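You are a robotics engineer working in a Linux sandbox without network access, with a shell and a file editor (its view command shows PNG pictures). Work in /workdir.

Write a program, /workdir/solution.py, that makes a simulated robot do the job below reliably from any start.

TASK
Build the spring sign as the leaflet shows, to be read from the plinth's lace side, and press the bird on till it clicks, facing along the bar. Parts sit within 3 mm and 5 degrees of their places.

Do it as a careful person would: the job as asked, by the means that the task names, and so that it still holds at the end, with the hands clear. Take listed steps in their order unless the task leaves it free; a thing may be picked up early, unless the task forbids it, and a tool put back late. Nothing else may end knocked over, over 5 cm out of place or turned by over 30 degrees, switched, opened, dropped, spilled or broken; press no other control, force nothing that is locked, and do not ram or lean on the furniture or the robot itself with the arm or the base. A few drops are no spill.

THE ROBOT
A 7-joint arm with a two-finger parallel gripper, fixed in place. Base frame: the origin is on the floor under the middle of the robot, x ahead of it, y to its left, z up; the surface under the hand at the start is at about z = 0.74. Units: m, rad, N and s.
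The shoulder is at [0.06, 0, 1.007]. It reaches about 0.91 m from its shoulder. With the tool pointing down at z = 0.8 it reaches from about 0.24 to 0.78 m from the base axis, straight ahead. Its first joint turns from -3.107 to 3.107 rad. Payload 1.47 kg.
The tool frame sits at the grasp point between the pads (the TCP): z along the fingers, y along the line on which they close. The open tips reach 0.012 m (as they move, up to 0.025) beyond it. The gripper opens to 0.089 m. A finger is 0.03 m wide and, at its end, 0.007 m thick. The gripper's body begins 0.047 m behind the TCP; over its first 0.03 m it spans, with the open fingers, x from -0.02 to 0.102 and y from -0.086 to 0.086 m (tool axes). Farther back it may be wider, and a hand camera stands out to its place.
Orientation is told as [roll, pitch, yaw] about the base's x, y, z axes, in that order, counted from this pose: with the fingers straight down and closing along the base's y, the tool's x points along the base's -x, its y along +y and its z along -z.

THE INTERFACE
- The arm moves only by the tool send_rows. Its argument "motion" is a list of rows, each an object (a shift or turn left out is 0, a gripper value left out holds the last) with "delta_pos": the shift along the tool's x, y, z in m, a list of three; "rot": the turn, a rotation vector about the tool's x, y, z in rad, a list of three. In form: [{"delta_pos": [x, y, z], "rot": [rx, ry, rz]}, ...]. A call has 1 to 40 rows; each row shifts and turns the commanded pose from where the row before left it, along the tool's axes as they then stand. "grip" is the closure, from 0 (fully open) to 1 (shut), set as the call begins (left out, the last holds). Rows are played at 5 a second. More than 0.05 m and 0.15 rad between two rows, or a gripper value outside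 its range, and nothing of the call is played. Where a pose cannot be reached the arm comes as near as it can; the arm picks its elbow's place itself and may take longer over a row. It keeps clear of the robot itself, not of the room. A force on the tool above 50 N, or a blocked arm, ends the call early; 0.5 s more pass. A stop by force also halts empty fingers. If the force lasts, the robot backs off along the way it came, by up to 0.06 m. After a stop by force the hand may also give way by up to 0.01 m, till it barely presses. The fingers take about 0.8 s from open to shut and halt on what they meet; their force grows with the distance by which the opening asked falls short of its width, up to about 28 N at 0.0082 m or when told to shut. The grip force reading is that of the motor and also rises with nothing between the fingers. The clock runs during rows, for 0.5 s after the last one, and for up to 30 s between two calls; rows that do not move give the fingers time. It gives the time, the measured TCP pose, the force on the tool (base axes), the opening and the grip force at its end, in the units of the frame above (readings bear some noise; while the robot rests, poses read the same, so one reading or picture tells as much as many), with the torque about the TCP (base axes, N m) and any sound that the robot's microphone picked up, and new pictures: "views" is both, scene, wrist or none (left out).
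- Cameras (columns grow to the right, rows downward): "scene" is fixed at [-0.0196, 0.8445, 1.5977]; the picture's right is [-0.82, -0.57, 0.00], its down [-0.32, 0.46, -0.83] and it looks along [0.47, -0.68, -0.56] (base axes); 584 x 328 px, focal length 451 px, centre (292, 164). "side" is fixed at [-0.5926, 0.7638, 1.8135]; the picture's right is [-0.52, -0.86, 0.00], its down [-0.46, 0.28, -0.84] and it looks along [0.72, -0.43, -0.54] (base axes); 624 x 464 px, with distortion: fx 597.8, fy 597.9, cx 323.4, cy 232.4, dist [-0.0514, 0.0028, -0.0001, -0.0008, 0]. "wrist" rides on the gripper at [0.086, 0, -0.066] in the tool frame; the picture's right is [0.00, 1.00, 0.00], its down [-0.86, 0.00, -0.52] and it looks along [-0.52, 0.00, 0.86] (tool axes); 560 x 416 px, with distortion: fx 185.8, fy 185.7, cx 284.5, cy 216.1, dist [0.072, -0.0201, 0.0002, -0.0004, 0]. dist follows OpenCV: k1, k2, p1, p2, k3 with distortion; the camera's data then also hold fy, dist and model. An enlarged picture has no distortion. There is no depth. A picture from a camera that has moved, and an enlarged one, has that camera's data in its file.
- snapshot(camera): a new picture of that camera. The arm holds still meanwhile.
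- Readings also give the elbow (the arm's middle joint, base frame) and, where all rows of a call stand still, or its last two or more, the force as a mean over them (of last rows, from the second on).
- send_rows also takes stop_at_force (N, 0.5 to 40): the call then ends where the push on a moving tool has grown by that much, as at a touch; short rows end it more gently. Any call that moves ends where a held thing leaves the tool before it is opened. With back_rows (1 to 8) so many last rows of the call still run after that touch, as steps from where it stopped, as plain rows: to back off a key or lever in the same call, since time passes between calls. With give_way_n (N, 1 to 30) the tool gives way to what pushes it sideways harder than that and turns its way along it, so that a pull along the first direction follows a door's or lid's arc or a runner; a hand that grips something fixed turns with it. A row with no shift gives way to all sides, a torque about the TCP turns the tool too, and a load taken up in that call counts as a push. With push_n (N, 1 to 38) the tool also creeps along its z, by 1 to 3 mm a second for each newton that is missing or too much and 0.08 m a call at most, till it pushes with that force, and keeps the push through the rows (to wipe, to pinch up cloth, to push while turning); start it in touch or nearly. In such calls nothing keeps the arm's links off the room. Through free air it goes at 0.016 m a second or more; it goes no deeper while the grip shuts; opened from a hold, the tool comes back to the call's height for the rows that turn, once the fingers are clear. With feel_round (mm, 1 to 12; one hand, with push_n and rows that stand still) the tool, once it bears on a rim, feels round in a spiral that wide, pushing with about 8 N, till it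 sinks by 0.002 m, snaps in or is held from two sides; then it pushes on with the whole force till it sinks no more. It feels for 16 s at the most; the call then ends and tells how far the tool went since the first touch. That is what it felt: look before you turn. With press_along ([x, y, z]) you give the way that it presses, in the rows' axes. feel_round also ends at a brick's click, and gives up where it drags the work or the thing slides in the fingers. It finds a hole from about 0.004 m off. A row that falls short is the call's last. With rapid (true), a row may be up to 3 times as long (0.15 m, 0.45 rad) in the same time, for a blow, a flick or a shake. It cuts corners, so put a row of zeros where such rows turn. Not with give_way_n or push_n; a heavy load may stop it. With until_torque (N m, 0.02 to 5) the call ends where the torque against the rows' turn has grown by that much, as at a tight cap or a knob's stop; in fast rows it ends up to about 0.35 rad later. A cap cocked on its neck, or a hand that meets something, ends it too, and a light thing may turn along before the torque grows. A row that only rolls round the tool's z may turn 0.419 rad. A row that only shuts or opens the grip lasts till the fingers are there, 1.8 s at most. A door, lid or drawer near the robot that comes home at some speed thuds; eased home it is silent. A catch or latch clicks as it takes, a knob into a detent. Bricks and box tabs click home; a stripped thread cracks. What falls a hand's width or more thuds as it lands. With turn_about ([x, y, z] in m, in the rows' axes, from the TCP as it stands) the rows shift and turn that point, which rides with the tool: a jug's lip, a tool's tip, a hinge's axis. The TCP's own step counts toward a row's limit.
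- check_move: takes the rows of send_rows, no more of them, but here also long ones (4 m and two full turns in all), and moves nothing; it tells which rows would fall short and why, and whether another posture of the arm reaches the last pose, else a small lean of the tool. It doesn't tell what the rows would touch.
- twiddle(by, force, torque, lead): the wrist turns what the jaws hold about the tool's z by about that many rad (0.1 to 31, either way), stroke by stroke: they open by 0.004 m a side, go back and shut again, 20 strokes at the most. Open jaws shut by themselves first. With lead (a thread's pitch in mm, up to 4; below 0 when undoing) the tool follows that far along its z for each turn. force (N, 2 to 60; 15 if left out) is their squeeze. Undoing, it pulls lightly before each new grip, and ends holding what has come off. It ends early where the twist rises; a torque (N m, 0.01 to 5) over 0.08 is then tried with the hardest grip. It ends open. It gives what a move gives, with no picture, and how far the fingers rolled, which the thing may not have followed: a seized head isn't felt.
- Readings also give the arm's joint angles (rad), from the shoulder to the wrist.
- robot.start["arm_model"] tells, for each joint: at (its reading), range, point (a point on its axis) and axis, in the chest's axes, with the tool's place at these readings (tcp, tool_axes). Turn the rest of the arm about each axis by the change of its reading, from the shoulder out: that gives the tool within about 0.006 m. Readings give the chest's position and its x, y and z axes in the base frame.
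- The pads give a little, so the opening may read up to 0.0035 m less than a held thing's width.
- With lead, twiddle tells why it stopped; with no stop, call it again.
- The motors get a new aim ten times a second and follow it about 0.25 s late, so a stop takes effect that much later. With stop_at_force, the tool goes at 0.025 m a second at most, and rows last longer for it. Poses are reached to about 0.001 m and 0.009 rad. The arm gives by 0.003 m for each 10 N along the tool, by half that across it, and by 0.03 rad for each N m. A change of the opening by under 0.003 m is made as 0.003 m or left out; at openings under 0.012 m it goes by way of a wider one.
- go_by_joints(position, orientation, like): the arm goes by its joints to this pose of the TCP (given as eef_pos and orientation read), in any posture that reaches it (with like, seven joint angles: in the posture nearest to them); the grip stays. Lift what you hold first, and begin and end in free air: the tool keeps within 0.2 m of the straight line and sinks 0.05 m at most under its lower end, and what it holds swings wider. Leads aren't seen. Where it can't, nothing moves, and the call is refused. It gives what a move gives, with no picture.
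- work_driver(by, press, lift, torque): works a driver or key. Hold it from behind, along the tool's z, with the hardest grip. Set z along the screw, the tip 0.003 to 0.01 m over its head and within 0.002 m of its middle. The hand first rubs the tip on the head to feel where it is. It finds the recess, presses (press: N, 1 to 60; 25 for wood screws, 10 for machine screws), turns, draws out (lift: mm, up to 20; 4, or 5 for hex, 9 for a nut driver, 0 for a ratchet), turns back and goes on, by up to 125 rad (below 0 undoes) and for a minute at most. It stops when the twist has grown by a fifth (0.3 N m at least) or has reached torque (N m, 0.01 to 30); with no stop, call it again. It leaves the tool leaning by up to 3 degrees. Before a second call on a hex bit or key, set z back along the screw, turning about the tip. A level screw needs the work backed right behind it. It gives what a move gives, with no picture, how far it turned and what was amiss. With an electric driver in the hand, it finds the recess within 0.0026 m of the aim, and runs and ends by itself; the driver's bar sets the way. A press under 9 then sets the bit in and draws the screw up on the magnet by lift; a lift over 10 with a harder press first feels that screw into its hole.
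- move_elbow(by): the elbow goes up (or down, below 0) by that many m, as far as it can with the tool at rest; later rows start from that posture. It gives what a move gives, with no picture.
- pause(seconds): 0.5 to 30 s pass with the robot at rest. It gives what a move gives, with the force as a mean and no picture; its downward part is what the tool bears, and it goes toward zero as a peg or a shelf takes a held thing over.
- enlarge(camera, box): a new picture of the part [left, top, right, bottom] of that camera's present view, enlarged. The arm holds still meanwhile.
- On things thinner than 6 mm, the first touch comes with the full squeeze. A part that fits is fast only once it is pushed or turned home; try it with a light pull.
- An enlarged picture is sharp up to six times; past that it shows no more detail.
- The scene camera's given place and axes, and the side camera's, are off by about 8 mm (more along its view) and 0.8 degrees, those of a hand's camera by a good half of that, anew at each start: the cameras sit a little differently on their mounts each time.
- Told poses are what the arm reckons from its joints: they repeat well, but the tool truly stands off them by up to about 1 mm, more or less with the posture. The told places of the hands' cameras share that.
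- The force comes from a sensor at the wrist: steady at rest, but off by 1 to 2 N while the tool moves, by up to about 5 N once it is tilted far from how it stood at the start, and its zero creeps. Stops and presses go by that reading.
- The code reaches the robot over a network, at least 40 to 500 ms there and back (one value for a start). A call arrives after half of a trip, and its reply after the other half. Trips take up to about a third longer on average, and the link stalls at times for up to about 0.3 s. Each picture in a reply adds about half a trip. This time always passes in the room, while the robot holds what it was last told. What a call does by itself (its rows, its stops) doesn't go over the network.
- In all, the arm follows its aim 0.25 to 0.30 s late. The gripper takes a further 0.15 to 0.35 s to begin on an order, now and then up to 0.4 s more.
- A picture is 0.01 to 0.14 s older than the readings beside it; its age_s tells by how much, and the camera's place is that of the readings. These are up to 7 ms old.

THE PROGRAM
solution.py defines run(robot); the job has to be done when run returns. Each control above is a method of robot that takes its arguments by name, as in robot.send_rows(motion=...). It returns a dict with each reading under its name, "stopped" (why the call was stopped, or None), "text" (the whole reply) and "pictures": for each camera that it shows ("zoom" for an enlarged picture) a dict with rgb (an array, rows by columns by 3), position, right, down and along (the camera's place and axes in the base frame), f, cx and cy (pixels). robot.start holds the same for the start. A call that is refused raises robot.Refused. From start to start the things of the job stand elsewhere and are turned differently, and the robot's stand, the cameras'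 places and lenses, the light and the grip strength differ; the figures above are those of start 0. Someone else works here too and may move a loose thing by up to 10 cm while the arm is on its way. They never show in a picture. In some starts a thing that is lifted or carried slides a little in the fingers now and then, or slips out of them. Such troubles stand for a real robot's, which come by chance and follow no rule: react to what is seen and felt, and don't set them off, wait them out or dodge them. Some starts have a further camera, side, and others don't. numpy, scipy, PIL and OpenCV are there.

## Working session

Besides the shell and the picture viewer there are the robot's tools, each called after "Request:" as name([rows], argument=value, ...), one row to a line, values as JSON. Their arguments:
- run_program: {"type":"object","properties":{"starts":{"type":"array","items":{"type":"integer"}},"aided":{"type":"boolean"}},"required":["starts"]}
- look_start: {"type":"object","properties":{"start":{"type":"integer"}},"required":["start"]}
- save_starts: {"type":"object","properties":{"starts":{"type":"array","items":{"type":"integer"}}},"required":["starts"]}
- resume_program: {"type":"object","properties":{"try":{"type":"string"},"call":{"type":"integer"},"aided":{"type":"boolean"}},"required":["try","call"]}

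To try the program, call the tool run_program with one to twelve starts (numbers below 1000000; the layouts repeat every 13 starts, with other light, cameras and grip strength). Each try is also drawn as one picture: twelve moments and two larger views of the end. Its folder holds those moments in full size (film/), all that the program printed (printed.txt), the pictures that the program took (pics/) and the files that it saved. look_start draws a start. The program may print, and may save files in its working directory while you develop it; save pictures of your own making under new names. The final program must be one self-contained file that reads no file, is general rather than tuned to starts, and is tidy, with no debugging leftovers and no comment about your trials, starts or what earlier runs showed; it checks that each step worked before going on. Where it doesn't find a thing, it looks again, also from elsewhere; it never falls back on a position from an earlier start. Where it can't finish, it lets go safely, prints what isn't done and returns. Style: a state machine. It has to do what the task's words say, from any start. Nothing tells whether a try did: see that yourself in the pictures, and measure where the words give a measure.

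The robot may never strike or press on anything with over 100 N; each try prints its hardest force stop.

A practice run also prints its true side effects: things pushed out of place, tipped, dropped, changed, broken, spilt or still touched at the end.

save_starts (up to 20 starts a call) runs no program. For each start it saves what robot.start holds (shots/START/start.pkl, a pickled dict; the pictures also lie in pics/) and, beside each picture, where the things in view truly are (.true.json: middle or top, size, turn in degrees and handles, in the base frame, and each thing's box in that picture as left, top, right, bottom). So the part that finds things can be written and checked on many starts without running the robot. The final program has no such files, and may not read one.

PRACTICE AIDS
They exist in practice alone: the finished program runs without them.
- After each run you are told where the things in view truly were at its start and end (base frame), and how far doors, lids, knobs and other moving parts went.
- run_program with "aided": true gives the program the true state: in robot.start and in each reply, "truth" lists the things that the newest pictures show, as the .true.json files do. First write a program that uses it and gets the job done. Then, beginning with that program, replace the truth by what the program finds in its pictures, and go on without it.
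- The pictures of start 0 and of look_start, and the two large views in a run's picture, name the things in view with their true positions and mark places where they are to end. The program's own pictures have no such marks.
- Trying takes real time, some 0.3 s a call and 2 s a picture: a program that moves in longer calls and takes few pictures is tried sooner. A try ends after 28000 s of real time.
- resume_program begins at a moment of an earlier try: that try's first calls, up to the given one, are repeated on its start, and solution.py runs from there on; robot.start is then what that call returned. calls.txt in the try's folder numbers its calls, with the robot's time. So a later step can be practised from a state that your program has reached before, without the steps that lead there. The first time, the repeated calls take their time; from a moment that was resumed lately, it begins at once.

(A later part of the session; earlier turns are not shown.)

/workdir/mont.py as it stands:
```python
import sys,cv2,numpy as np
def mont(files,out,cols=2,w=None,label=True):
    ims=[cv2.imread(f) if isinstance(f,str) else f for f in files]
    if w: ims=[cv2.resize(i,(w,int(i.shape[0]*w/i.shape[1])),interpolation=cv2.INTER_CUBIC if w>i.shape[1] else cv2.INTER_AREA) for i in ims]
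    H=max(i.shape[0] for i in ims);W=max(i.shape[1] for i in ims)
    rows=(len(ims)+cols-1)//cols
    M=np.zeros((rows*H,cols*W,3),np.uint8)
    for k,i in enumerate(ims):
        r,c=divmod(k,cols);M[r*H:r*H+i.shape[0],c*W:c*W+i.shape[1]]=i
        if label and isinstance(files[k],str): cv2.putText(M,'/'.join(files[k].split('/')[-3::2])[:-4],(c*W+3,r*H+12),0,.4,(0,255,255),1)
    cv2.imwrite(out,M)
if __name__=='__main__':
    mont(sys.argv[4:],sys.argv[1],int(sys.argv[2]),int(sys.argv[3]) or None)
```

```bash
cd /workdir && cat dev/f_arm.py dev/g_plan.py
```

```text
# ---------------------------------------------------------------- the arm

FINGERS_DOWN = np.diag([-1.0, 1.0, -1.0])
SHOULDER = np.array([0.06, 0.0, 1.007])
WRIST_REACH = 0.642
WRIST_HALF = np.array([0.09, 0.05, 0.055])


def tool_axes(heading, tilt=0.0):
    """The tool's axes with the camera toward the heading and the fingers tilted that way."""
    return rot((0, 0, heading + np.pi)) @ FINGERS_DOWN @ rot((0, tilt, 0))


def lean_and_heading(tool):
    """The level turn that leans the tool from straight down, and its heading without that lean."""
    z = tool[:3, 2]
    lean = unit(np.cross(-UP, z)) * np.arccos(np.clip(-z[2], -1, 1))
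    return lean, yaw_of(rot(-lean) @ tool[:3, :3])


def bearing_of(point):
    return np.arctan2(point[..., 1] - SHOULDER[1], point[..., 0] - SHOULDER[0])


def wrist_links(tools):
    """For each tool pose, about where the wrist's link lies (a frame) and how far its joint is from the shoulder."""
    z = tools[:, :3, 2]
    root = tools[:, :3, 3] - 0.247 * z
    inward = 0.85 * unit((SHOULDER - root) * (1, 1, 0)) - 0.5 * UP
    side = unit(inward - (inward * z).sum(1, keepdims=True) * z)
    links = np.tile(np.eye(4), (len(tools), 1, 1))
    links[:, :3] = np.stack([side, np.cross(z, side), z, root + 0.038 * side], -1)
    return links, np.linalg.norm(root + 0.076 * side - SHOULDER, axis=1)


class Kinematics:
    """The arm's joints, from the model that the robot gives."""

    def __init__(self, start):
        model, axes, origin = start["arm_model"], np.array(start["chest axes"]).T, start["chest position"]
        self.zero, self.range = np.array(model["at"]), np.array(model["range"])
        self.points, self.axes = np.array(model["point"]) @ axes.T + origin, unit(np.array(model["axis"]) @ axes.T)
        self.tool = frame(axes @ model["tcp"] + origin,
                          Rotation.from_matrix(axes @ np.array(model["tool_axes"]).T).as_matrix())

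    def forward(self, joints):
        T, points, axes = np.eye(4), [], []
        for point, axis, angle in zip(self.points, self.axes, joints - self.zero):
            points.append(apply(T, point))
            axes.append(T[:3, :3] @ axis)
            R = rot(axis * angle)
            T = T @ frame(point - R @ point, R)
        return T @ self.tool, np.array(points), np.array(axes)

    def solve(self, tool, joints):
        """Joint angles near the given ones that reach the pose, or None."""
        joints = np.array(joints, float)
        low, high = self.range[:, 0] + 0.04, self.range[:, 1] - 0.04
        for _ in range(60):
            T, points, axes = self.forward(joints)
            error = np.r_[tool[:3, 3] - T[:3, 3], 0.3 * rotvec(tool[:3, :3] @ T[:3, :3].T)]
            if np.linalg.norm(error) < 0.3 * MM:
                return joints
            J = np.r_[np.cross(axes, T[:3, 3] - points).T, 0.3 * axes.T]
            ease = np.where((joints < low + 0.01) | (joints > high - 0.01), 0.01, [1, 1, 0.3, 1, 1, 1, 1])
            step = ease * (J.T @ np.linalg.solve(J * ease @ J.T + 1e-4 * np.eye(6), error))
            joints = np.clip(joints + step * min(1, 0.3 / np.abs(step).max()), low, high)
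        return None

    def posture(self, tool):
        """Joint angles for the pose with the elbow up, or None."""
        bearing = bearing_of(tool[:3, 3])
        roll = wrap(bearing - lean_and_heading(tool)[1])
        return self.solve(tool, [bearing, 0.3, 0, 1.5, 0, 1.2, np.clip(roll, -2.9, 2.9)])


class Arm:
    """The robot's calls, in terms of tool poses in the base frame."""

    def __init__(self, robot):
        self.robot, self.kinematics = robot, Kinematics(robot.start)
        self.take(robot.start)
        self.camera = Camera(robot.start["pictures"]["wrist"], self.tool)

    def take(self, reply):
        axes = Rotation.from_euler("xyz", reply["orientation"]).as_matrix() @ FINGERS_DOWN
        self.tool, self.joints = frame(reply["eef_pos"], axes), np.array(reply["joint angles"])
        self.opening, self.force = reply["grip_width"], np.array(reply["wrist_force"])
        self.stopped, self.told = reply.get("stopped"), reply.get("text", "")

    def follow(self, poses, **options):
        """Pass through the poses, a row for each.  False if the move was stopped."""
        steps = [inv(a) @ b for a, b in zip([self.tool, *poses], poses)]
        rows = [{"delta_pos": step[:3, 3].tolist(), "rot": rotvec(step[:3, :3]).tolist()} for step in steps]
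        for first in range(0, len(rows), 40):
            self.take(self.robot.send_rows(motion=rows[first:first + 40], **options))
            if self.stopped:
                return False
        return True

    def glide(self, goal, pace=20 * MM, **options):
        """Go straight to the pose, by that much a row at most."""
        distance, angle = apart(self.tool, goal)
        count = int(max(distance / pace, angle / 0.1)) + 1
        return self.follow([blend(self.tool, goal, (k + 1) / count) for k in range(count)], **options)

    def settle(self, goal, point=np.zeros(3), tolerance=0.5 * MM):
        """Correct the pose till that point of the tool is where the goal has it."""
        for _ in range(4):
            miss = np.linalg.norm((apply(self.tool, point) - apply(goal, point)) * (1, 1, 0.4))
            if miss < tolerance and apart(self.tool, goal)[1] < 0.008:
                break
            if not self.glide(goal, 10 * MM):
                return False
        return True

    def open_to(self, opening):
        self.take(self.robot.send_rows(motion=[{}], grip=float(np.clip(1 - opening / FULL_OPENING, 0, 1))))

    def wait(self, seconds=0.5):
        self.take(self.robot.pause(seconds=seconds))

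    def elbow_up(self, free=False):
        """Bring the elbow back over the arm if it has swung out; in free air, unwind the joints as well."""
        usual = self.kinematics.posture(self.tool)
        if usual is None:
            return
        if np.linalg.norm(self.kinematics.forward(usual)[1][3] - self.kinematics.forward(self.joints)[1][3]) > 0.07:
            self.take(self.robot.move_elbow(by=0.3))
        if free and np.abs(usual - self.joints).max() > 0.4:
            angles = Rotation.from_matrix(self.tool[:3, :3] @ FINGERS_DOWN).as_euler("xyz")
            with suppress(self.robot.Refused):
                self.take(self.robot.go_by_joints(position=self.tool[:3, 3].tolist(), orientation=angles.tolist(),
                                                  like=usual.tolist()))
            self.wait()

    def press(self, force, rows=5, **options):
        """Push straight down with that force."""
        down = (-self.tool[2, :3]).tolist()
        self.take(self.robot.send_rows(motion=[{}] * rows, push_n=force, press_along=down, **options))

    def look(self, points=None):
        """A picture from where the hand is: the whole view, or enlarged round the points."""
        size = self.camera.size
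        corner, span = np.zeros(2), size
        if points is not None:
            U = np.clip(self.camera.pixels(self.tool, points), 0, size)
            span = size * np.clip(((np.ptp(U, axis=0) + 12) / size).max(), 1 / 5, 1)
            corner = np.clip((U.min(0) + U.max(0) - span) / 2, 0, size - span)
        reply = self.robot.enlarge(camera="wrist", box=[int(v) for v in (*corner, *(corner + span))])
        return View(reply["pictures"]["zoom"], self.tool, self.opening, self.camera)


# ---------------------------------------------------------------- keeping clear

FAR_APART = 40 * MM


def box_gaps(boxes, halves, bodies):
    """For each row of boxes (frames, and half sizes), its least gap to the things (shape and pose)."""
    gaps = np.full(len(boxes), FAR_APART)
    if not len(boxes) or not bodies:
        return gaps
    others = np.concatenate([pose @ shape.boxes for shape, pose in bodies])
    sizes = np.concatenate([shape.halves for shape, _ in bodies])
    offsets = np.einsum("knmi,mij->knmj", boxes[:, :, None, :3, 3] - others[:, :3, 3], others[:, :3, :3], optimize=True)
    rough = np.linalg.norm(np.maximum(np.abs(offsets) - sizes, 0), axis=3) - np.linalg.norm(halves, axis=1)[:, None]
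    k, n, m = np.nonzero(rough < FAR_APART)
    own = boxes[k, n, :3, :3].transpose(0, 2, 1) @ others[m, :3, :3]
    fixed = np.broadcast_to(np.eye(3), own.shape)
    crossed = np.cross(own[:, :, None], fixed[:, None]).reshape(-1, 9, 3)
    lines = unit(np.concatenate([own, fixed, crossed + 1e-6], 1))
    between = (np.abs(lines @ offsets[k, n, m, :, None]) - np.abs(lines) @ sizes[m, :, None]
               - np.abs(lines @ own.transpose(0, 2, 1)) @ halves[n, :, None])
    np.minimum.at(gaps, k, between.max(axis=(1, 2), initial=-1))
    return gaps


def lowest_points(boxes, halves):
    return (boxes[..., 2, 3] - (np.abs(boxes[..., 2, :3]) * halves).sum(-1)).min(-1)


def hand_boxes(tools, opening, load=None):
    """The boxes of the hand, the wrist and the load (its shape, and its pose in the tool) at each tool pose."""
    hand, tools = hand_shape(opening), np.asarray(tools)
    boxes, halves = [tools[:, None] @ hand.boxes, wrist_links(tools)[0][:, None]], [hand.halves, [WRIST_HALF]]
    if load:
        boxes.append(tools[:, None] @ load[1] @ load[0].boxes)
        halves.append(load[0].halves)
    return np.concatenate(boxes, 1), np.concatenate(halves)


def within_reach(tool):
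    """The pose, drawn in toward the shoulder as far as the arm needs."""
    while wrist_links(tool[None])[1][0] > WRIST_REACH - 5 * MM:
        tool = shifted(tool, 5 * MM * unit((SHOULDER - tool[:3, 3]) * (1, 1, 0.3)))
    return tool


def swept(start, goal, spin):
    """Row poses from start to goal, with the heading turning by spin."""
    (lean, heading), (last_lean, _) = lean_and_heading(start), lean_and_heading(goal)
    count = int(max(apart(start, goal)[0] / (30 * MM), (abs(spin) + np.linalg.norm(last_lean - lean)) / 0.12)) + 1
    return [frame(start[:3, 3] + s * (goal[:3, 3] - start[:3, 3]),
                  rot(lean + s * (last_lean - lean)) @ tool_axes(heading + s * spin))
            for s in np.arange(1, count + 1) / count]


def route(arm, goal, bodies, floor, load=None):
    """Row poses up, across and down to the goal, as low as is clear of the things and the floor; or None."""
    start = arm.tool
    turn = wrap(lean_and_heading(goal)[1] - lean_and_heading(start)[1])
    roll = arm.joints[6] + bearing_of(goal[:3, 3]) - bearing_of(start[:3, 3])
    spins = sorted(turn + 2 * np.pi * np.array([-1, 0, 1]), key=lambda s: max(abs(roll - s), 3.0) + 0.01 * abs(s))
    for spin in spins[:2]:
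        for height in np.arange(min(start[2, 3], goal[2, 3]), 1.2, 25 * MM):
            a, b = (within_reach(raised(T, height - T[2, 3])) if height > T[2, 3] else T for T in (start, goal))
            rising, across, sinking = swept(start, a, 0), swept(a, b, spin), swept(b, goal, 0)
            boxes, halves = hand_boxes([a] + across, arm.opening, load)
            if lowest_points(boxes, halves).min() < floor or box_gaps(boxes, halves, bodies).min() < 18 * MM:
                continue
            joints, poses = arm.joints, rising * (a is not start) + across + sinking * (b is not goal)
            for pose in poses:
                before, joints = joints, arm.kinematics.solve(pose, joints)
                if joints is None or np.abs(joints - before).max() > 0.7:
                    break
            else:
                return poses
            break
    return None


def viewpoint(arm, point, direction, distance, bodies, floor, hiders):
    """A tool pose whose camera sees the point from about that direction, or None."""
    ways = np.array([UP] + [rot((0, 0, a * DEG)) @ rot((0, b * DEG, 0)) @ UP
                            for a in range(0, 360, 20) for b in (15, 30, 45)])
    ways = ways[[not any(shape.hides(apply(inv(pose), [point]), apply(inv(pose), point + distance * way))[0]
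                         for shape, pose in hiders) for way in ways]]
    outward, heading, mount = bearing_of(point), lean_and_heading(arm.tool)[1], arm.camera.mount
    options = []
    for turn in np.arange(-120, 121, 30) * DEG:
        for tilt in (0, 0.3, 0.6):
            R = tool_axes(outward + turn, tilt)
            for way in ways:
                x, y, z = -way @ R @ mount[:3, :3]
                if abs(x) < 0.6 * z and -0.7 * z < y < 0.1 * z:
                    place = point + distance * way - R @ mount[:3, 3]
                    cost = (3 * np.linalg.norm(way - direction) + 0.1 * abs(turn) + 0.3 * abs(x)
                            + 0.15 * abs(wrap(outward + turn - heading)) + 20 * max(abs(place[1]) - 0.45, 0))
                    options.append((cost, frame(place, R)))
    tools = np.array([tool for _, tool in sorted(options, key=lambda option: option[0])]).reshape(-1, 4, 4)
    boxes, halves = hand_boxes(tools, arm.opening)
    free = (wrist_links(tools)[1] < WRIST_REACH - 10 * MM) & (lowest_points(boxes, halves) > floor)
    tools = tools[free][box_gaps(boxes[free], halves, bodies) > 25 * MM]
    return next((tool for tool in tools[:30] if arm.kinematics.posture(tool) is not None), None)


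# ---------------------------------------------------------------- grasps

HALF_TURNS = [np.eye(4), turned(z=np.pi)]
X_AXIS, Y_AXIS = np.eye(3)[:2]


class Grasp:
    """Where the tool sits in a part's frame, the part's width there, and how poor a hold that is.

    final is the added cost of fitting the part with this grasp, None if it only serves for moving it.
    A slanted grasp comes in askew, and the pads tip the part as they close.
    """

    def __init__(self, tool, width, opening, cost, final):
        self.tool, self.width, self.opening, self.cost, self.final = tool, width, opening, cost, final
        self.entry = tool

    def slanted(self, angle):
        pivot = frame((tip_of(self.width) - 8 * MM) * UP)
        other = Grasp(self.tool, self.width, self.opening + 6 * MM, self.cost + 8 * abs(angle), self.final)
        other.entry = self.tool @ pivot @ turned(x=angle) @ inv(pivot)
        return other


def pinches(closing, width, bearing, angles, floors=(), least=0.4, final=None, cost=0.0, gap=9, down=-UP):
    """Grasps that close along an axis of the part, with the fingers leaning from down by each of the angles.

    The pads cover as much of the bearing points as they can (that share at least) and stay off the
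    floors, given as (normal, offset).  final gives the cost of fitting from the angle and the camera's side.
    """
    across, grasps = np.abs(np.cross(closing, down)), []
    shifts = np.array([(a, b) for a in np.arange(-24, 25) for b in np.arange(-20, 30, 0.5)])
    for angle in angles:
        z = np.sin(angle * DEG) * across + np.cos(angle * DEG) * down
        x = np.cross(closing, z)
        tips = bearing.mean(0) + shifts @ [x, z]
        for normal, offset in floors:
            tips = tips[tips @ normal - 16 * abs(x @ normal) - (width / 2 + 7) * abs(closing @ normal) >= offset]
        sideways, back = np.abs((tips @ x)[:, None] - bearing @ x), (tips @ z)[:, None] - bearing @ z
        cover = np.clip(np.minimum(16 - sideways, np.minimum(back, 41 - back)) / 4, 0, 1).mean(1)
        if len(tips) and cover.max() >= least:
            tip = tips[np.argmax(cover - 1e-4 * (back.mean(1) + sideways.mean(1)))]
            for side in (1, -1):
                tool = frame(tip * MM - tip_of(width * MM) * z, np.c_[side * x, side * closing, z])
                grasps.append(Grasp(tool, width * MM, (width + 2 * gap) * MM, cost + 0.5 * (1 - cover.max()),
                                    final and final(angle, np.sign(side * x @ across))))
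    return grasps


def patch(axis, u0, u1, z0, z1):
    """Points (mm) of a rectangle in the plane of that axis and z."""
    return np.array([u * axis + z * UP for u in np.linspace(u0, u1, 7) for z in np.linspace(z0, z1, 7)])


def floor_of(shape, rest, margin=2.2):
    """The table as a floor in the frame of a part that rests that way."""
    return rest[2, :3], (shape.corners @ rest[2, :3]).min() / MM + margin


class Part(Thing):
    """A thing to be fitted: its place on the plinth, how deep it sinks there, and how it can be held."""

    def __init__(self, name, shape, colours, rests, place, sink, grasps, likenesses=(np.eye(4),)):
        super().__init__(name, shape, colours, rests, likenesses)
        self.place, self.sink, self.grasps = place, sink, grasps
        self.fitted, self.tries = False, 0


def letter_part(name, slot):
    shape, tulip = LETTERS[name], name == "tulip"
    rests = [np.eye(4), turned(x=93.6 * DEG), turned(x=-93.6 * DEG), turned(y=90 * DEG), turned(y=-90 * DEG)]
    standing, back, face, right, left = (floor_of(shape, rest) for rest in rests)
    figure, base = patch(X_AXIS, -12, 12, 43, 76), patch(Y_AXIS, -9, 9, 1, 19)
    leans = range(-50, 51, 5)

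    def final(angle, side):
        return 0.03 * abs(angle) if side > 0 and abs(angle) <= 15 else None

    high = pinches(Y_AXIS, 12, patch(X_AXIS, -10, 10, 68, 80), leans, cost=0.4, gap=10)
    high += pinches(X_AXIS, 28 if tulip else 42, patch(Y_AXIS, -4, 4, *((72, 80) if tulip else (61, 71))), leans, cost=0.5)
    grasps = pinches(Y_AXIS, 12, figure, leans, final=final, gap=10) + high
    grasps += [grasp.slanted(sign * 10 * DEG) for grasp in high for sign in (1, -1)]
    grasps += pinches(X_AXIS, 44, base, leans, [standing], 0.2, cost=0.3)
    for sign, side, flat in ((1, right, face), (-1, left, back)):
        grasps += pinches(Y_AXIS, 12, figure, sign * np.arange(30, 121, 10), [side], cost=0.1)
        grasps += pinches(X_AXIS, 44, base, sign * np.arange(25, 71, 5), [standing, flat], 0.08, cost=0.3)
        grasps += pinches(X_AXIS, 44, base, sign * np.arange(50, 131, 10), [flat], 0.2, cost=0.3)
    place = frame((SLOT_X[slot], 0, PLINTH_TOP - SLOT_DEPTH))
    return Part(name, shape, [p.colour for p in shape.prisms[:-1]], rests, place, SLOT_DEPTH, grasps,
                HALF_TURNS if tulip else HALF_TURNS[:1])


def post_part(name, hole):
    rests = [np.eye(4), turned(y=90 * DEG)]
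    top, lying = patch(X_AXIS, 0, 0, 101, 119), [floor_of(POST, rests[1], 1.7)]
    grasps = pinches(Y_AXIS, 12, top, range(-45, 46, 5), final=lambda angle, side: 0.01 * abs(angle))
    grasps += pinches(Y_AXIS, 12, top, range(30, 71, 5), lying, 0.08, lambda angle, side: 0.01 * angle, 0.3)
    grasps += pinches(Y_AXIS, 12, patch(X_AXIS, 0, 0, 50, 70), range(50, 131, 10), lying, 0.08)
    ends = [np.eye(4), frame(POST_LENGTH * UP) @ turned(x=np.pi)]
    likenesses = [end @ turned(z=a * DEG) for end in ends for a in range(0, 360, 15)]
    place = frame((HOLE_X[hole], 0, PLINTH_TOP - HOLE_DEPTH))
    return Part(name, POST, ["white"], rests, place, HOLE_DEPTH, grasps, likenesses)


def bar_part():
    grasps = []
    for cost, low in ((0.0, 18), (0.3, 25), (1.0, 30)):
        grasps += pinches(Y_AXIS, 22, patch(X_AXIS, -10, 10, low, 35), (-15, 0, 15), cost=cost, gap=6,
                          final=lambda angle, side: 0.03 * abs(angle))
    grasps += [grasp.slanted(angle * DEG) for grasp in grasps for angle in (-14, -7, 7, 14)]
    place = frame((0, 0, PLINTH_TOP - HOLE_DEPTH + POST_LENGTH - BAR_HOLE_DEPTH))
    return Part("bar", BAR, ["white"], [np.eye(4)], place, BAR_HOLE_DEPTH, grasps, HALF_TURNS)


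def bird_part(bar):
    rests = [np.eye(4), turned(x=99 * DEG), turned(x=-99 * DEG)]
    beak_and_tail = np.array([(0, -2, 36), (0, 2, 36), (0, -4, 39.5), (0, 4, 39.5)])
    head_and_foot = np.array([(x, y, 22.25) for x in (6, 10, 14) for y in (-3, 0, 3)])
    grasps = pinches(Y_AXIS, 12, patch(X_AXIS, -10, 12, 17, 36), range(-40, 41, 10), [(UP, 14)], gap=10,
                     final=lambda angle, side: (0.0 if side > 0 else 0.2) if angle == 0 else None)
    for sign, rest in ((-1, rests[1]), (1, rests[2])):
        floor = [floor_of(BIRD, rest, 1.7)]
        grasps += pinches(X_AXIS, 55, beak_and_tail, sign * np.arange(25, 141, 5), floor, 0.2, cost=0.3, gap=7)
        grasps += pinches(rest[1, :3].round(6) * sign, 44.5, head_and_foot, range(-45, 46, 5), floor, 0.2,
                          cost=0.8, gap=8, down=-rest[2, :3])
    return Part("bird", BIRD, ["orange"], rests, raised(bar.place, BAR_HEIGHT), PEG_HEIGHT, grasps)


# ---------------------------------------------------------------- choosing the next move of a part

REGRASP_COST = 3.0
LIFT = 50 * MM


def tool_costs(tools, grasp_width, opening, bodies, level):
    """How awkward each tool pose is for taking or leaving a part from above; infinite where it can't be."""
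    z = tools[:, :3, 2]
    tilt = np.arccos(np.clip(-z[:, 2], -1, 1))
    outward = unit((tools[:, :3, 3] - SHOULDER) * (1, 1, 0))
    inward = np.maximum(-(z * outward).sum(1), 0)
    stretch = np.maximum(wrist_links(tools)[1], wrist_links(tools + frame(LIFT * UP) - np.eye(4))[1])
    costs = (0.4 * tilt ** 2 + 2 * inward + 15 * np.maximum(stretch - 0.615, 0) + 10 * np.maximum(0.3 - stretch, 0)
             + 0.3 * ((tools[:, :3, 0] * outward).sum(1) < -0.95))
    usable = np.flatnonzero((tilt < 68 * DEG) & (inward < 0.45) & (stretch < WRIST_REACH) & (stretch > 0.24))
    usable = usable[lowest_points(*hand_boxes(tools[usable], grasp_width)) > level + 1.2 * MM]
    gaps = np.full(len(tools), -1.0)
    gaps[usable] = FAR_APART
    for height in (0, LIFT / 2, LIFT):
        boxes, halves = hand_boxes(tools[usable] + frame(height * UP) - np.eye(4), opening)
        gaps[usable] = np.minimum(gaps[usable], box_gaps(boxes, halves, bodies))
        usable = usable[gaps[usable] > 1.5 * MM]
    return np.where(gaps > 1.5 * MM, costs + 2.5 * np.maximum(1 - gaps / (12 * MM), 0) ** 2, np.inf)


def grasp_costs(part, poses, bodies, level, wanted=None, taking=False):
    """The cost of each of the part's grasps (columns) at each of the poses (rows)."""
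    costs = np.full((len(poses), len(part.grasps)), np.inf)
    chosen = [k for k in range(len(part.grasps)) if wanted is None or wanted[k]]
    for width, opening in {(part.grasps[k].width, part.grasps[k].opening) for k in chosen}:
        group = [k for k in chosen if part.grasps[k].width == width and part.grasps[k].opening == opening]
        held = np.array([part.grasps[k].entry if taking else part.grasps[k].tool for k in group])
        for first in range(0, len(poses), 12):
            tools = (np.array(poses[first:first + 12])[:, None] @ held).reshape(-1, 4, 4)
            costs[first:first + 12, group] = tool_costs(tools, width, opening, bodies, level).reshape(-1, len(group))
    return costs + [grasp.cost for grasp in part.grasps]


def free_spots(near, bodies, table, count=3):
    """Roomy spots on the table within easy reach, those near the given point first."""
    spots = np.array([(x, y, table.level + 20 * MM) for x in np.arange(0.34, 0.66, 0.02)
                      for y in np.arange(-0.44, 0.45, 0.02)])
    spots = spots[[table.margin(spot) > 90 * MM and 0.36 < np.hypot(*(spot - SHOULDER)[:2]) < 0.64 for spot in spots]]
    room = np.full(len(spots), 0.12)
    for shape, pose in bodies:
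        local = apply(inv(pose), spots)
        room = np.minimum(room, np.linalg.norm(local - np.clip(local, shape.lo, shape.hi), axis=1))
    chosen = []
    for k in np.argsort(0.08 * np.linalg.norm(spots - near, axis=1) - room):
        if room[k] > 45 * MM and all(np.linalg.norm(spots[k] - spot) > 0.12 for spot in chosen):
            chosen.append(spots[k])
    return chosen[:count]


def rest_poses(part, near, bodies, table):
    """Poses in which the part may be set down on the way."""
    rests = part.rests[1:] if part.shape is POST else part.rests
    poses = [part.resting(rest, yaw * DEG, spot, table.level)
             for spot in free_spots(near, bodies, table) for rest in rests for yaw in range(0, 360, 30)]
    gaps = box_gaps(np.array(poses).reshape(-1, 1, 4, 4) @ part.shape.boxes, part.shape.halves, bodies)
    return [pose for pose, gap in zip(poses, gaps) if gap > 15 * MM]


class Move:
    """Take the part at one pose with a grasp, and leave it at another, which may be its place."""

    def __init__(self, grasp, start, end, final, cost):
        self.grasp, self.start, self.end, self.final, self.cost = grasp, start, end, final, cost


def plan_move(part, goal, bodies, table, kinematics, stops=None):
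    """The first move of the cheapest way to the goal, setting the part down between grasps if need be."""
    starts = [part.pose @ turn for turn in part.likenesses]
    goals = [goal @ turn for turn in part.likenesses if turn[2, 2] > 0]
    final = np.array([np.inf if grasp.final is None else grasp.final for grasp in part.grasps])
    taking = grasp_costs(part, starts, bodies, table.level, taking=True)
    ends, leaving = goals, grasp_costs(part, goals, bodies, table.level, np.isfinite(final)) + final
    if stops is not None or (taking.min(0) + leaving.min(0)).min() > REGRASP_COST:
        onward = leaving.min(0)
        if stops is None:
            stops = rest_poses(part, part.pose[:3, 3], bodies, table)
        else:
            leaving[:] = np.inf
        at_stops = grasp_costs(part, stops, bodies, table.level, np.isfinite(taking.min(0)) | [grasp.entry is grasp.tool for grasp in part.grasps])
        for _ in range(3):
            by_stop = at_stops + (at_stops + onward).min(1, keepdims=True) + REGRASP_COST
            onward = np.minimum(onward, by_stop.min(0, initial=np.inf))
        ends, leaving = goals + stops, np.vstack([leaving, by_stop])
    while np.isfinite(total := taking.min(0) + leaving.min(0)).any():
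        g = total.argmin()
        i, j, grasp = taking[:, g].argmin(), leaving[:, g].argmin(), part.grasps[g]
        if kinematics.posture(starts[i] @ grasp.entry) is None:
            taking[i, g] = np.inf
        elif kinematics.posture(ends[j] @ grasp.tool) is None:
            leaving[j, g] = np.inf
        else:
            return Move(grasp, starts[i], ends[j], j < len(goals), total[g])
    return None
```

```bash
cd /workdir && cat dev/h_machine.py dev/z_note.py dev/lib.py
```

```text
# ---------------------------------------------------------------- the state machine

class State(Enum):
    SURVEY = "find the plinth and the table"
    CALIBRATE = "measure the camera's mount, and find the lace side"
    TAKE_STOCK = "see where every thing is now"
    CHOOSE = "choose the next part in the leaflet's order"
    LOCATE = "look at that part closely"
    PLAN = "choose a grasp, and where to leave the part"
    PICK = "take the part"
    CARRY = "bring it over where it is to go"
    FIT = "line it up and push it home"
    SET_DOWN = "put it on the table"
    LET_GO = "open and draw back"
    VERIFY = "see that it sits in its place"
    FINISH = "draw the hand clear and tell what is left"
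    DONE = "nothing more"


class Stuck(Exception):
    """The arm found no way, or was stopped on it."""


TABLE_LEVEL = 0.74
OVERVIEW = [(0.46, 0.27), (0.66, 0.17), (0.66, -0.17), (0.46, -0.27), (0.46, 0.0)]
OVERVIEW_HEIGHT = 1.04
IN_HAND = np.array([4 * MM, 0.5 * MM, 4 * MM, 0.01, 0.08, 0.01])
NEARLY_KNOWN = np.array([1.5 * MM, 1.5 * MM, 0.3 * MM, 0.001, 0.001, 0.02])
MOST_TRIES = 12


class SignBuilder:
    def __init__(self, robot):
        self.arm = Arm(robot)
        self.plinth = Thing("plinth", PLINTH, [])
        self.leaflet = Thing("leaflet", LEAFLET, ["white"], heart=(0, 0.03, 0.045))
        self.holder = Thing("post holder", HOLDER, ["brown"], likenesses=HALF_TURNS)
        self.letters = [letter_part(name, slot) for slot, name in enumerate(LETTERS)]
        self.posts = [post_part("left post", 0), post_part("right post", 1)]
        self.bar = bar_part()
        self.bird = bird_part(self.bar)
        self.parts = [*self.letters, *self.posts, self.bar, self.bird]
        self.things = [self.plinth, self.leaflet, self.holder, *self.parts]
        self.level, self.table, self.views = TABLE_LEVEL, None, []
        self.part = self.move = self.held = None
        self.surveys, self.bar_has_room = 0, False

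    def run(self):
        state = State.SURVEY
        while state is not State.DONE:
            try:
                state = getattr(self, state.name.lower())()
            except Stuck as trouble:
                print(f"Trouble while trying to {state.value}: {trouble}")
                state = State.DONE

    # ---- moving and looking

    def bodies(self, *but):
        return [thing.body for thing in self.things if thing.pose is not None and thing not in but]

    def travel(self, goal, headroom=0.1):
        """Go to the pose over the things on the table."""
        holding = self.held is not None
        poses = route(self.arm, goal, self.bodies(self.part) if holding else self.bodies(), self.level + headroom,
                      (self.part.shape, self.held) if holding else None)
        if poses is None:
            raise Stuck("no clear way")
        if not self.arm.follow(poses):
            raise Stuck(self.arm.stopped)
        note("went", self, goal)

    def overview(self, shift=(0, 0)):
        """Whole pictures of the table from several places high above it."""
        stations = [frame((x + shift[0], y + shift[1], OVERVIEW_HEIGHT), tool_axes(0, 0.54)) for x, y in OVERVIEW]
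        if self.arm.opening < FULL_OPENING - 5 * MM:
            self.arm.open_to(FULL_OPENING)
        self.views = []
        for station in stations:
            self.travel(station, 0.15)
            self.arm.elbow_up(free=True)
            self.views.append(self.arm.look())

    def close_view(self, thing, direction, margin=25 * MM):
        """An enlarged picture of the thing from about that direction; None if the hand can't get there."""
        middle = apply(thing.pose, thing.shape.middle)
        tool = viewpoint(self.arm, middle, unit(direction), 0.21 + 0.3 * thing.shape.radius,
                         self.bodies(), self.level + 0.11, self.bodies(thing))
        if tool is None:
            return None
        self.travel(tool)
        return self.look_at(thing.shape, thing.pose, margin)

    def look_at(self, shape, pose, margin=8 * MM):
        corners = np.array(list(product(*zip(shape.lo - margin, shape.hi + margin))))
        return self.arm.look(apply(pose, corners))

    def shows(self, thing, views):
        """How well the thing shows in the views where it is believed to be."""
        heart = apply(thing.pose, thing.heart)
        return likeness(thing, thing.pose, windows_at(thing, heart, views, self.bodies(thing)))

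    def find(self, thing, views):
        """Look for the thing in the views.  Gives its lead over any other way that it might lie."""
        thing.pose = None
        if thing in self.posts and self.find_in_holder(thing, views):
            return 1.0
        found = search(thing, views, self.bodies(), self.table)
        if not found or found[0][0] < 0.25:
            return 0.0
        best, thing.pose = found[0]
        return best - max((score for score, pose in found if not same_pose(thing, thing.pose, pose, 0.01, 0.5)), default=0)

    def find_in_holder(self, post, views):
        if self.holder.pose is None:
            return False
        taken = [other.pose for other in self.posts if other.pose is not None]
        for seat in sorted((self.holder.pose @ seat for seat in HOLDER_SEATS), key=lambda T: np.hypot(*T[:2, 3])):
            if all(apart(seat, pose)[0] > 15 * MM for pose in taken):
                post.pose, support = fit(POST, seat, views, ON_TABLE * (0.3, 0.3, 1, 10, 10, 0.001),
                                         others=self.bodies(post))
                if support > 0.4 and self.shows(post, views) > 0.35:
                    return True
        post.pose = None
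        return False

    def goal_of(self, part):
        """The part's place: in the plinth, on the posts as they stand, or on the bar's peg."""
        goal = self.plinth.pose @ part.place
        if part is self.bar and all(post.fitted for post in self.posts):
            left, right = (apply(post.pose, POST_LENGTH * UP) for post in self.posts)
            return flat_frame(*(left + right)[:2] / 2, goal[2, 3], np.arctan2(*(right - left)[1::-1]))
        if part is self.bird and self.bar.fitted:
            return frame(apply(self.bar.pose, BAR_HEIGHT * UP), goal[:3, :3])
        return goal

    def gauge_hold(self, doubt=IN_HAND):
        """Measure how the part sits in the fingers.  Gives the picture."""
        part, tool = self.part, self.arm.tool
        view = self.look_at(part.shape, tool @ self.held)
        pad = frame((tip_of(self.arm.opening) - 15 * MM) * UP)
        guesses = [raised(tool @ pad @ nudge((side, 0, 0, 0, tip, 0)) @ inv(pad) @ self.held, -drop)
                   for drop in (0, 4 * MM, 8 * MM, 13 * MM) for tip in (0, 0.1, -0.1) for side in (0, 4 * MM, -4 * MM)]
        pose, support = fit_from(part.shape, guesses, [view], doubt, axes=tool[:3, :3])
        note("hold", self, view, pose, support)
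        self.held, part.pose = inv(tool) @ pose, pose
        return view

    def pose_for(self, end):
        """The tool's pose that puts the held part at that pose."""
        return end @ inv(self.held)

    # ---- the states

    def survey(self):
        self.overview()
        self.arm.camera.balance(np.vstack([view.raw for view in self.views]))
        score, pose, view = find_plinth(self.views, self.level)
        self.plinth.pose, _ = fit(PLINTH, pose, [view], ON_TABLE, (6, 4, 3, 2))
        self.table = Table(self.views, self.level)
        self.find(self.leaflet, self.views)
        return State.CALIBRATE

    def calibrate(self):
        camera, views = self.arm.camera, []
        top = apply(self.plinth.pose, PLINTH_TOP * UP)
        along = wrap(2 * (yaw_of(self.plinth.pose) - bearing_of(top) + np.pi / 2)) / 2 + bearing_of(top) - np.pi / 2
        for turn, tilt, slant, distance in ((-1.2, 0, 0.55, 0.3), (0, 0, 0.3, 0.26), (0.5, 0.5, 0, 0.28),
                                            (1.57, 0.6, -0.25, 0.27), (2.64, -0.3, 0.6, 0.3), (3.14, 0, 0.3, 0.26)):
            axes = tool_axes(along + turn, tilt)
            eye = top + distance * rot((0, 0, along + turn)) @ rot((0, slant, 0)) @ UP
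            self.travel(within_reach(frame(eye - axes @ camera.mount[:3, 3], axes)), 0.15)
            views.append(self.look_at(PLINTH, self.plinth.pose, 15 * MM))
        pose, support = fit(PLINTH, self.plinth.pose, views, np.array([0.01, 0.01, 0.001, 0.001, 0.001, 0.1]),
                            (12, 12, 8, 5, 3, 2, 1, 0.6), mount_doubt=MOUNT_DOUBT)
        sides = [(lace_share(pose @ turn, views + self.views), pose @ turn) for turn in HALF_TURNS]
        self.plinth.pose = max(sides, key=lambda side: 0.3 if side[0] is None else side[0])[1]
        self.level = self.table.level = pose[2, 3]
        self.leaflet.pose = None
        note("calibrated", self, support, [s[0] for s in sides])
        return State.TAKE_STOCK

    def take_stock(self):
        if not self.views:
            self.overview()
        for thing in (self.leaflet, self.bar, self.holder, *self.letters, *self.posts, self.bird):
            if getattr(thing, "fitted", False):
                continue
            if thing.pose is None or self.shows(thing, self.views) < 0.4:
                lead = self.find(thing, self.views)
                note("found", self, thing, lead)
        self.views = []
        return State.CHOOSE

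    def choose(self):
        self.part = next((part for part in self.parts if not part.fitted), None)
        if self.part is None:
            return State.FINISH
        self.part.tries += 1
        if self.part.tries > MOST_TRIES:
            return State.FINISH
        return State.LOCATE if self.part.pose is not None else State.TAKE_STOCK

    def locate(self):
        part, views = self.part, []
        if self.arm.opening < FULL_OPENING - 5 * MM:
            self.arm.open_to(FULL_OPENING)
        inward = unit((SHOULDER - part.pose[:3, 3]) * (1, 1, 0))
        face = part.pose[:3, 1] * np.sign(part.pose[:3, 1] @ inward)
        upright = lean_of(part.pose) < 0.3 and part.shape is not POST
        for turn in (-40, 40, 140, -140):
            view = self.close_view(part, rot((0, 0, turn * DEG)) @ (face if upright else inward) * 0.8 + UP)
            views += [view] * (view is not None)
            if len(views) < 2:
                continue
            before = part.pose
            lead = self.find(part, views)
            note("located", self, views, lead)
            if part.pose is None or apart(before @ frame(part.heart), part.pose @ frame(part.heart))[0] > 0.2:
                return State.TAKE_STOCK
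            if lead > 0.06:
                return State.PLAN
        return State.TAKE_STOCK

    def plan(self):
        self.move = plan_move(self.part, self.goal_of(self.part), self.bodies(self.part), self.table, self.arm.kinematics)
        note("planned", self)
        return State.PICK if self.move else State.FINISH

    def pick(self):
        arm, part, grasp = self.arm, self.part, self.move.grasp
        self.travel(raised(self.move.start @ grasp.entry, LIFT + 10 * MM))
        view = self.look_at(*part.body)
        pose, support = fit(part.shape, self.move.start, [view], NEARLY_KNOWN, (2, 1, 0.6), self.bodies(part))
        note("hover", self, view, pose, support)
        if support < 0.4 or self.shows(part, [view]) < 0.4:
            return State.TAKE_STOCK
        entry = pose @ grasp.entry
        arm.open_to(grasp.opening)
        arm.glide(raised(entry, LIFT))
        arm.settle(raised(entry, LIFT))
        if not arm.glide(entry, 5 * MM, stop_at_force=5):
            raise Stuck(arm.stopped)
        arm.settle(entry)
        arm.open_to(0)
        note("closed", self, entry)
        self.held = inv(arm.tool) @ pose if grasp.entry is grasp.tool else inv(grasp.tool)
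        arm.glide(raised(arm.tool, LIFT), 10 * MM)
        self.gauge_hold()
        return State.CARRY

    def carry(self):
        above = 30 * MM + (self.part.sink if self.move.final else 0)
        self.travel(raised(self.pose_for(self.move.end), above))
        self.gauge_hold()
        return State.FIT if self.move.final else State.SET_DOWN

    def fit(self):
        arm, part, goal = self.arm, self.part, self.move.end
        above = raised(goal, part.sink + 5 * MM)
        arm.glide(self.pose_for(above), 8 * MM)
        view = self.gauge_hold()
        base = self.bar if part is self.bird else self.plinth
        seen, support = fit(*base.body, [view], NEARLY_KNOWN, (2, 1, 0.6), self.bodies(base))
        note("base", self, support, inv(base.pose) @ seen)
        if support > 0.6:
            goal = seen @ inv(base.pose) @ goal
        above = raised(goal, part.sink + 5 * MM)
        arm.settle(self.pose_for(above), self.held[:3, 3])
        note("lined", self, view, above)
        arm.glide(raised(arm.tool, -part.sink - 5 * MM - 10 * MM), 4 * MM, stop_at_force=5)
        note("sunk", self, goal)
        if (arm.tool @ self.held)[2, 3] - goal[2, 3] > 2 * MM or part is self.bird:
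            arm.press(20 if part is self.bird else 8, feel_round=3)
            note("sunk", self, goal)
            note("told", self, arm.told[:160], [l for l in arm.told.split("\n") if "sound" in l or "click" in l or "felt" in l])
        part.pose = arm.tool @ self.held
        return State.LET_GO

    def set_down(self):
        arm = self.arm
        arm.glide(self.pose_for(raised(self.move.end, 6 * MM)), 8 * MM)
        arm.settle(self.pose_for(raised(self.move.end, 6 * MM)))
        arm.glide(raised(arm.tool, -9 * MM), 2 * MM, stop_at_force=2.5)
        note("sunk", self, self.move.end)
        self.part.pose = self.move.end
        return State.LET_GO

    def let_go(self):
        arm = self.arm
        arm.open_to(self.move.grasp.opening)
        self.held = None
        arm.glide(raised(arm.tool, LIFT + 10 * MM), 10 * MM)
        return State.VERIFY if self.move.final else State.CHOOSE

    def verify(self):
        part = self.part
        self.arm.open_to(FULL_OPENING)
        views = [self.close_view(part, self.plinth.pose[:3, :3] @ (side, -0.7, 1), 10 * MM) for side in (0.6, -0.6)]
        views = [view for view in views if view]
        part.pose, support = fit(part.shape, part.pose, views, ANYWHERE, (4, 3, 2, 1, 0.6), self.bodies(part))
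        note("verified", self, views, support)
        part.fitted = True
        return State.CHOOSE

    def finish(self):
        return State.DONE


def run(robot):
    SignBuilder(robot).run()


np.set_printoptions(suppress=True,linewidth=200,precision=1)
import time as _time, pickle as _pickle
_n=[0];_t0=_time.time()
def _six(T): return '(%s | %s)'%(' '.join('%.1f'%v for v in T[:3,3]*1e3),' '.join('%.1f'%v for v in rotvec(T[:3,:3])/DEG))
def _draw(view,items,tag):
    im=view.raw[...,::-1].copy()
    for shape,pose in items:
        X,_,o=shape.edges_seen(apply(inv(pose),view.pose[:3,3]))
        if not len(X): continue
        W=apply(pose,X);h=view.hidden(W,[])
        for u,oo in zip(view.project(W[~h]),o[~h]):
            x,y=int(round(u[0])),int(round(u[1]))
            if 0<=x<im.shape[1] and 0<=y<im.shape[0]: im[y:y+2,x:x+2]=(0,255,0) if oo else (255,255,0)
    _n[0]+=1;cv2.imwrite('d%03d_%s.jpg'%(_n[0],tag.replace(' ','_')),im,[1,88]);return _n[0]
def note(what,b,*a):
    p=b.part;n=p.name if p else '';arm=b.arm;s=''
    if what=='calibrated': s='sup %.2f lace %s plinth %s'%(a[0],a[1],_six(b.plinth.pose))
    elif what=='found': n=a[0].name;s='lead %.2f %s'%(a[1],_six(a[0].pose) if a[0].pose is not None else None)
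    elif what=='located':
        s='lead %.2f %s'%(a[1],_six(p.pose) if p.pose is not None else None)
        for v in a[0][-2:]: s+=' #%d'%_draw(v,[p.body] if p.pose is not None else [],'loc_'+n)
    elif what=='planned':
        m=b.move;s='none' if m is None else 'w%d final %s cost %.1f tilt %d>%d end %s'%(m.grasp.width/MM,m.final,m.cost,np.arccos(max(-1,min(1,-(m.start@m.grasp.entry)[2,2])))/DEG,np.arccos(max(-1,min(1,-(m.end@m.grasp.tool)[2,2])))/DEG,_six(m.end))
    elif what=='hover': s='sup %.2f like %.2f d %s #%d'%(a[2],b.shows(p,[a[0]]),_six(inv(b.move.start)@a[1]),_draw(a[0],[(p.shape,a[1])],'hover_'+n))
    elif what=='closed': s='w %.1f err %s F %s q %s'%(arm.opening/MM,_six(inv(a[0])@arm.tool),arm.force,arm.joints)
    elif what=='hold': s='sup %.2f w %.1f d %s #%d'%(a[2],arm.opening/MM,_six(inv(arm.tool@b.held)@a[1]),_draw(a[0],[(p.shape,a[1]),b.plinth.body],'hold_'+n))
    elif what=='lined': s='off %s'%(_six(inv(a[1])@arm.tool@b.held))
    elif what=='went':
        d=apart(arm.tool,a[0])
        if d[0]<.005 and d[1]<.03 and abs(arm.joints[2])<.8: return
        s='short %.0f mm %.2f q %s to %s'%(d[0]*1e3,d[1],arm.joints,_six(a[0]))
    elif what=='sunk': s='off %s F %s %s'%(_six(inv(a[0])@arm.tool@b.held),arm.force,(arm.stopped or '')[:60])
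    elif what=='verified':
        s='sup %.2f off %s'%(a[1],_six(inv(b.move.end)@p.pose))
        for v in a[0]: s+=' #%d'%_draw(v,[p.body],'ver_'+n)
    else: s=' '.join(_six(x) if getattr(x,'shape',0)==(4,4) else '%.2f'%x if isinstance(x,float) else '#%d'%_draw(x,[p.body] if p and p.pose is not None else [],what) if isinstance(x,View) else str(x) for x in a)
    with open('notes.txt','a') as f: f.write('%3d %s %s: %s\n'%(_time.time()-_t0,what,n,s))
import glob,pickle,sys,time
for _f in sorted(glob.glob('/workdir/dev/[a-g]_*.py')): exec(compile(open(_f).read(),_f,'exec'))
sys.path.insert(0,'/workdir')
from mont import mont
np.set_printoptions(suppress=True,linewidth=200,precision=3)
NAMES={'pink letter':'S','yellow letter':'P','teal letter':'R','wooden tulip':'tulip','purple letter':'N','blue letter':'G'}
def load8(s):
    L,T=pickle.load(open(f'/workdir/runs/008_start{s}/log.pkl','rb'))
    st=pickle.load(open(f'/workdir/shots/{s}/start.pkl','rb'))
    tool=frame(st['eef_pos'],Rotation.from_euler('xyz',st['orientation']).as_matrix()@np.diag([-1.,1,-1]))
    cam=Camera(st['pictures']['wrist'],tool)
    cam.balance(np.vstack([l['pic']['rgb'] for l in L[:3]]))
    V=[View(l['pic'],frame(l['p'],l['R']),l['w'],cam) for l in L]
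    return cam,V,T
def draw(view,items,scale=1):
    im=np.clip(view.raw,0,255).astype(np.uint8)[...,::-1].copy()
    if scale!=1: im=cv2.resize(im,None,fx=scale,fy=scale,interpolation=cv2.INTER_CUBIC)
    for shape,pose in items:
        X,_,o=shape.edges_seen(apply(inv(pose),view.pose[:3,3]))
        if not len(X): continue
        W=apply(pose,X);h=view.hidden(W,[])
        for u,oo in zip((view.project(W[~h])+.5)*scale-.5,o[~h]):
            x,y=int(round(u[0])),int(round(u[1]))
            if 0<=x<im.shape[1] and 0<=y<im.shape[0]: im[y:y+2,x:x+2]=(0,255,0) if oo else (255,255,0)
    return im
```

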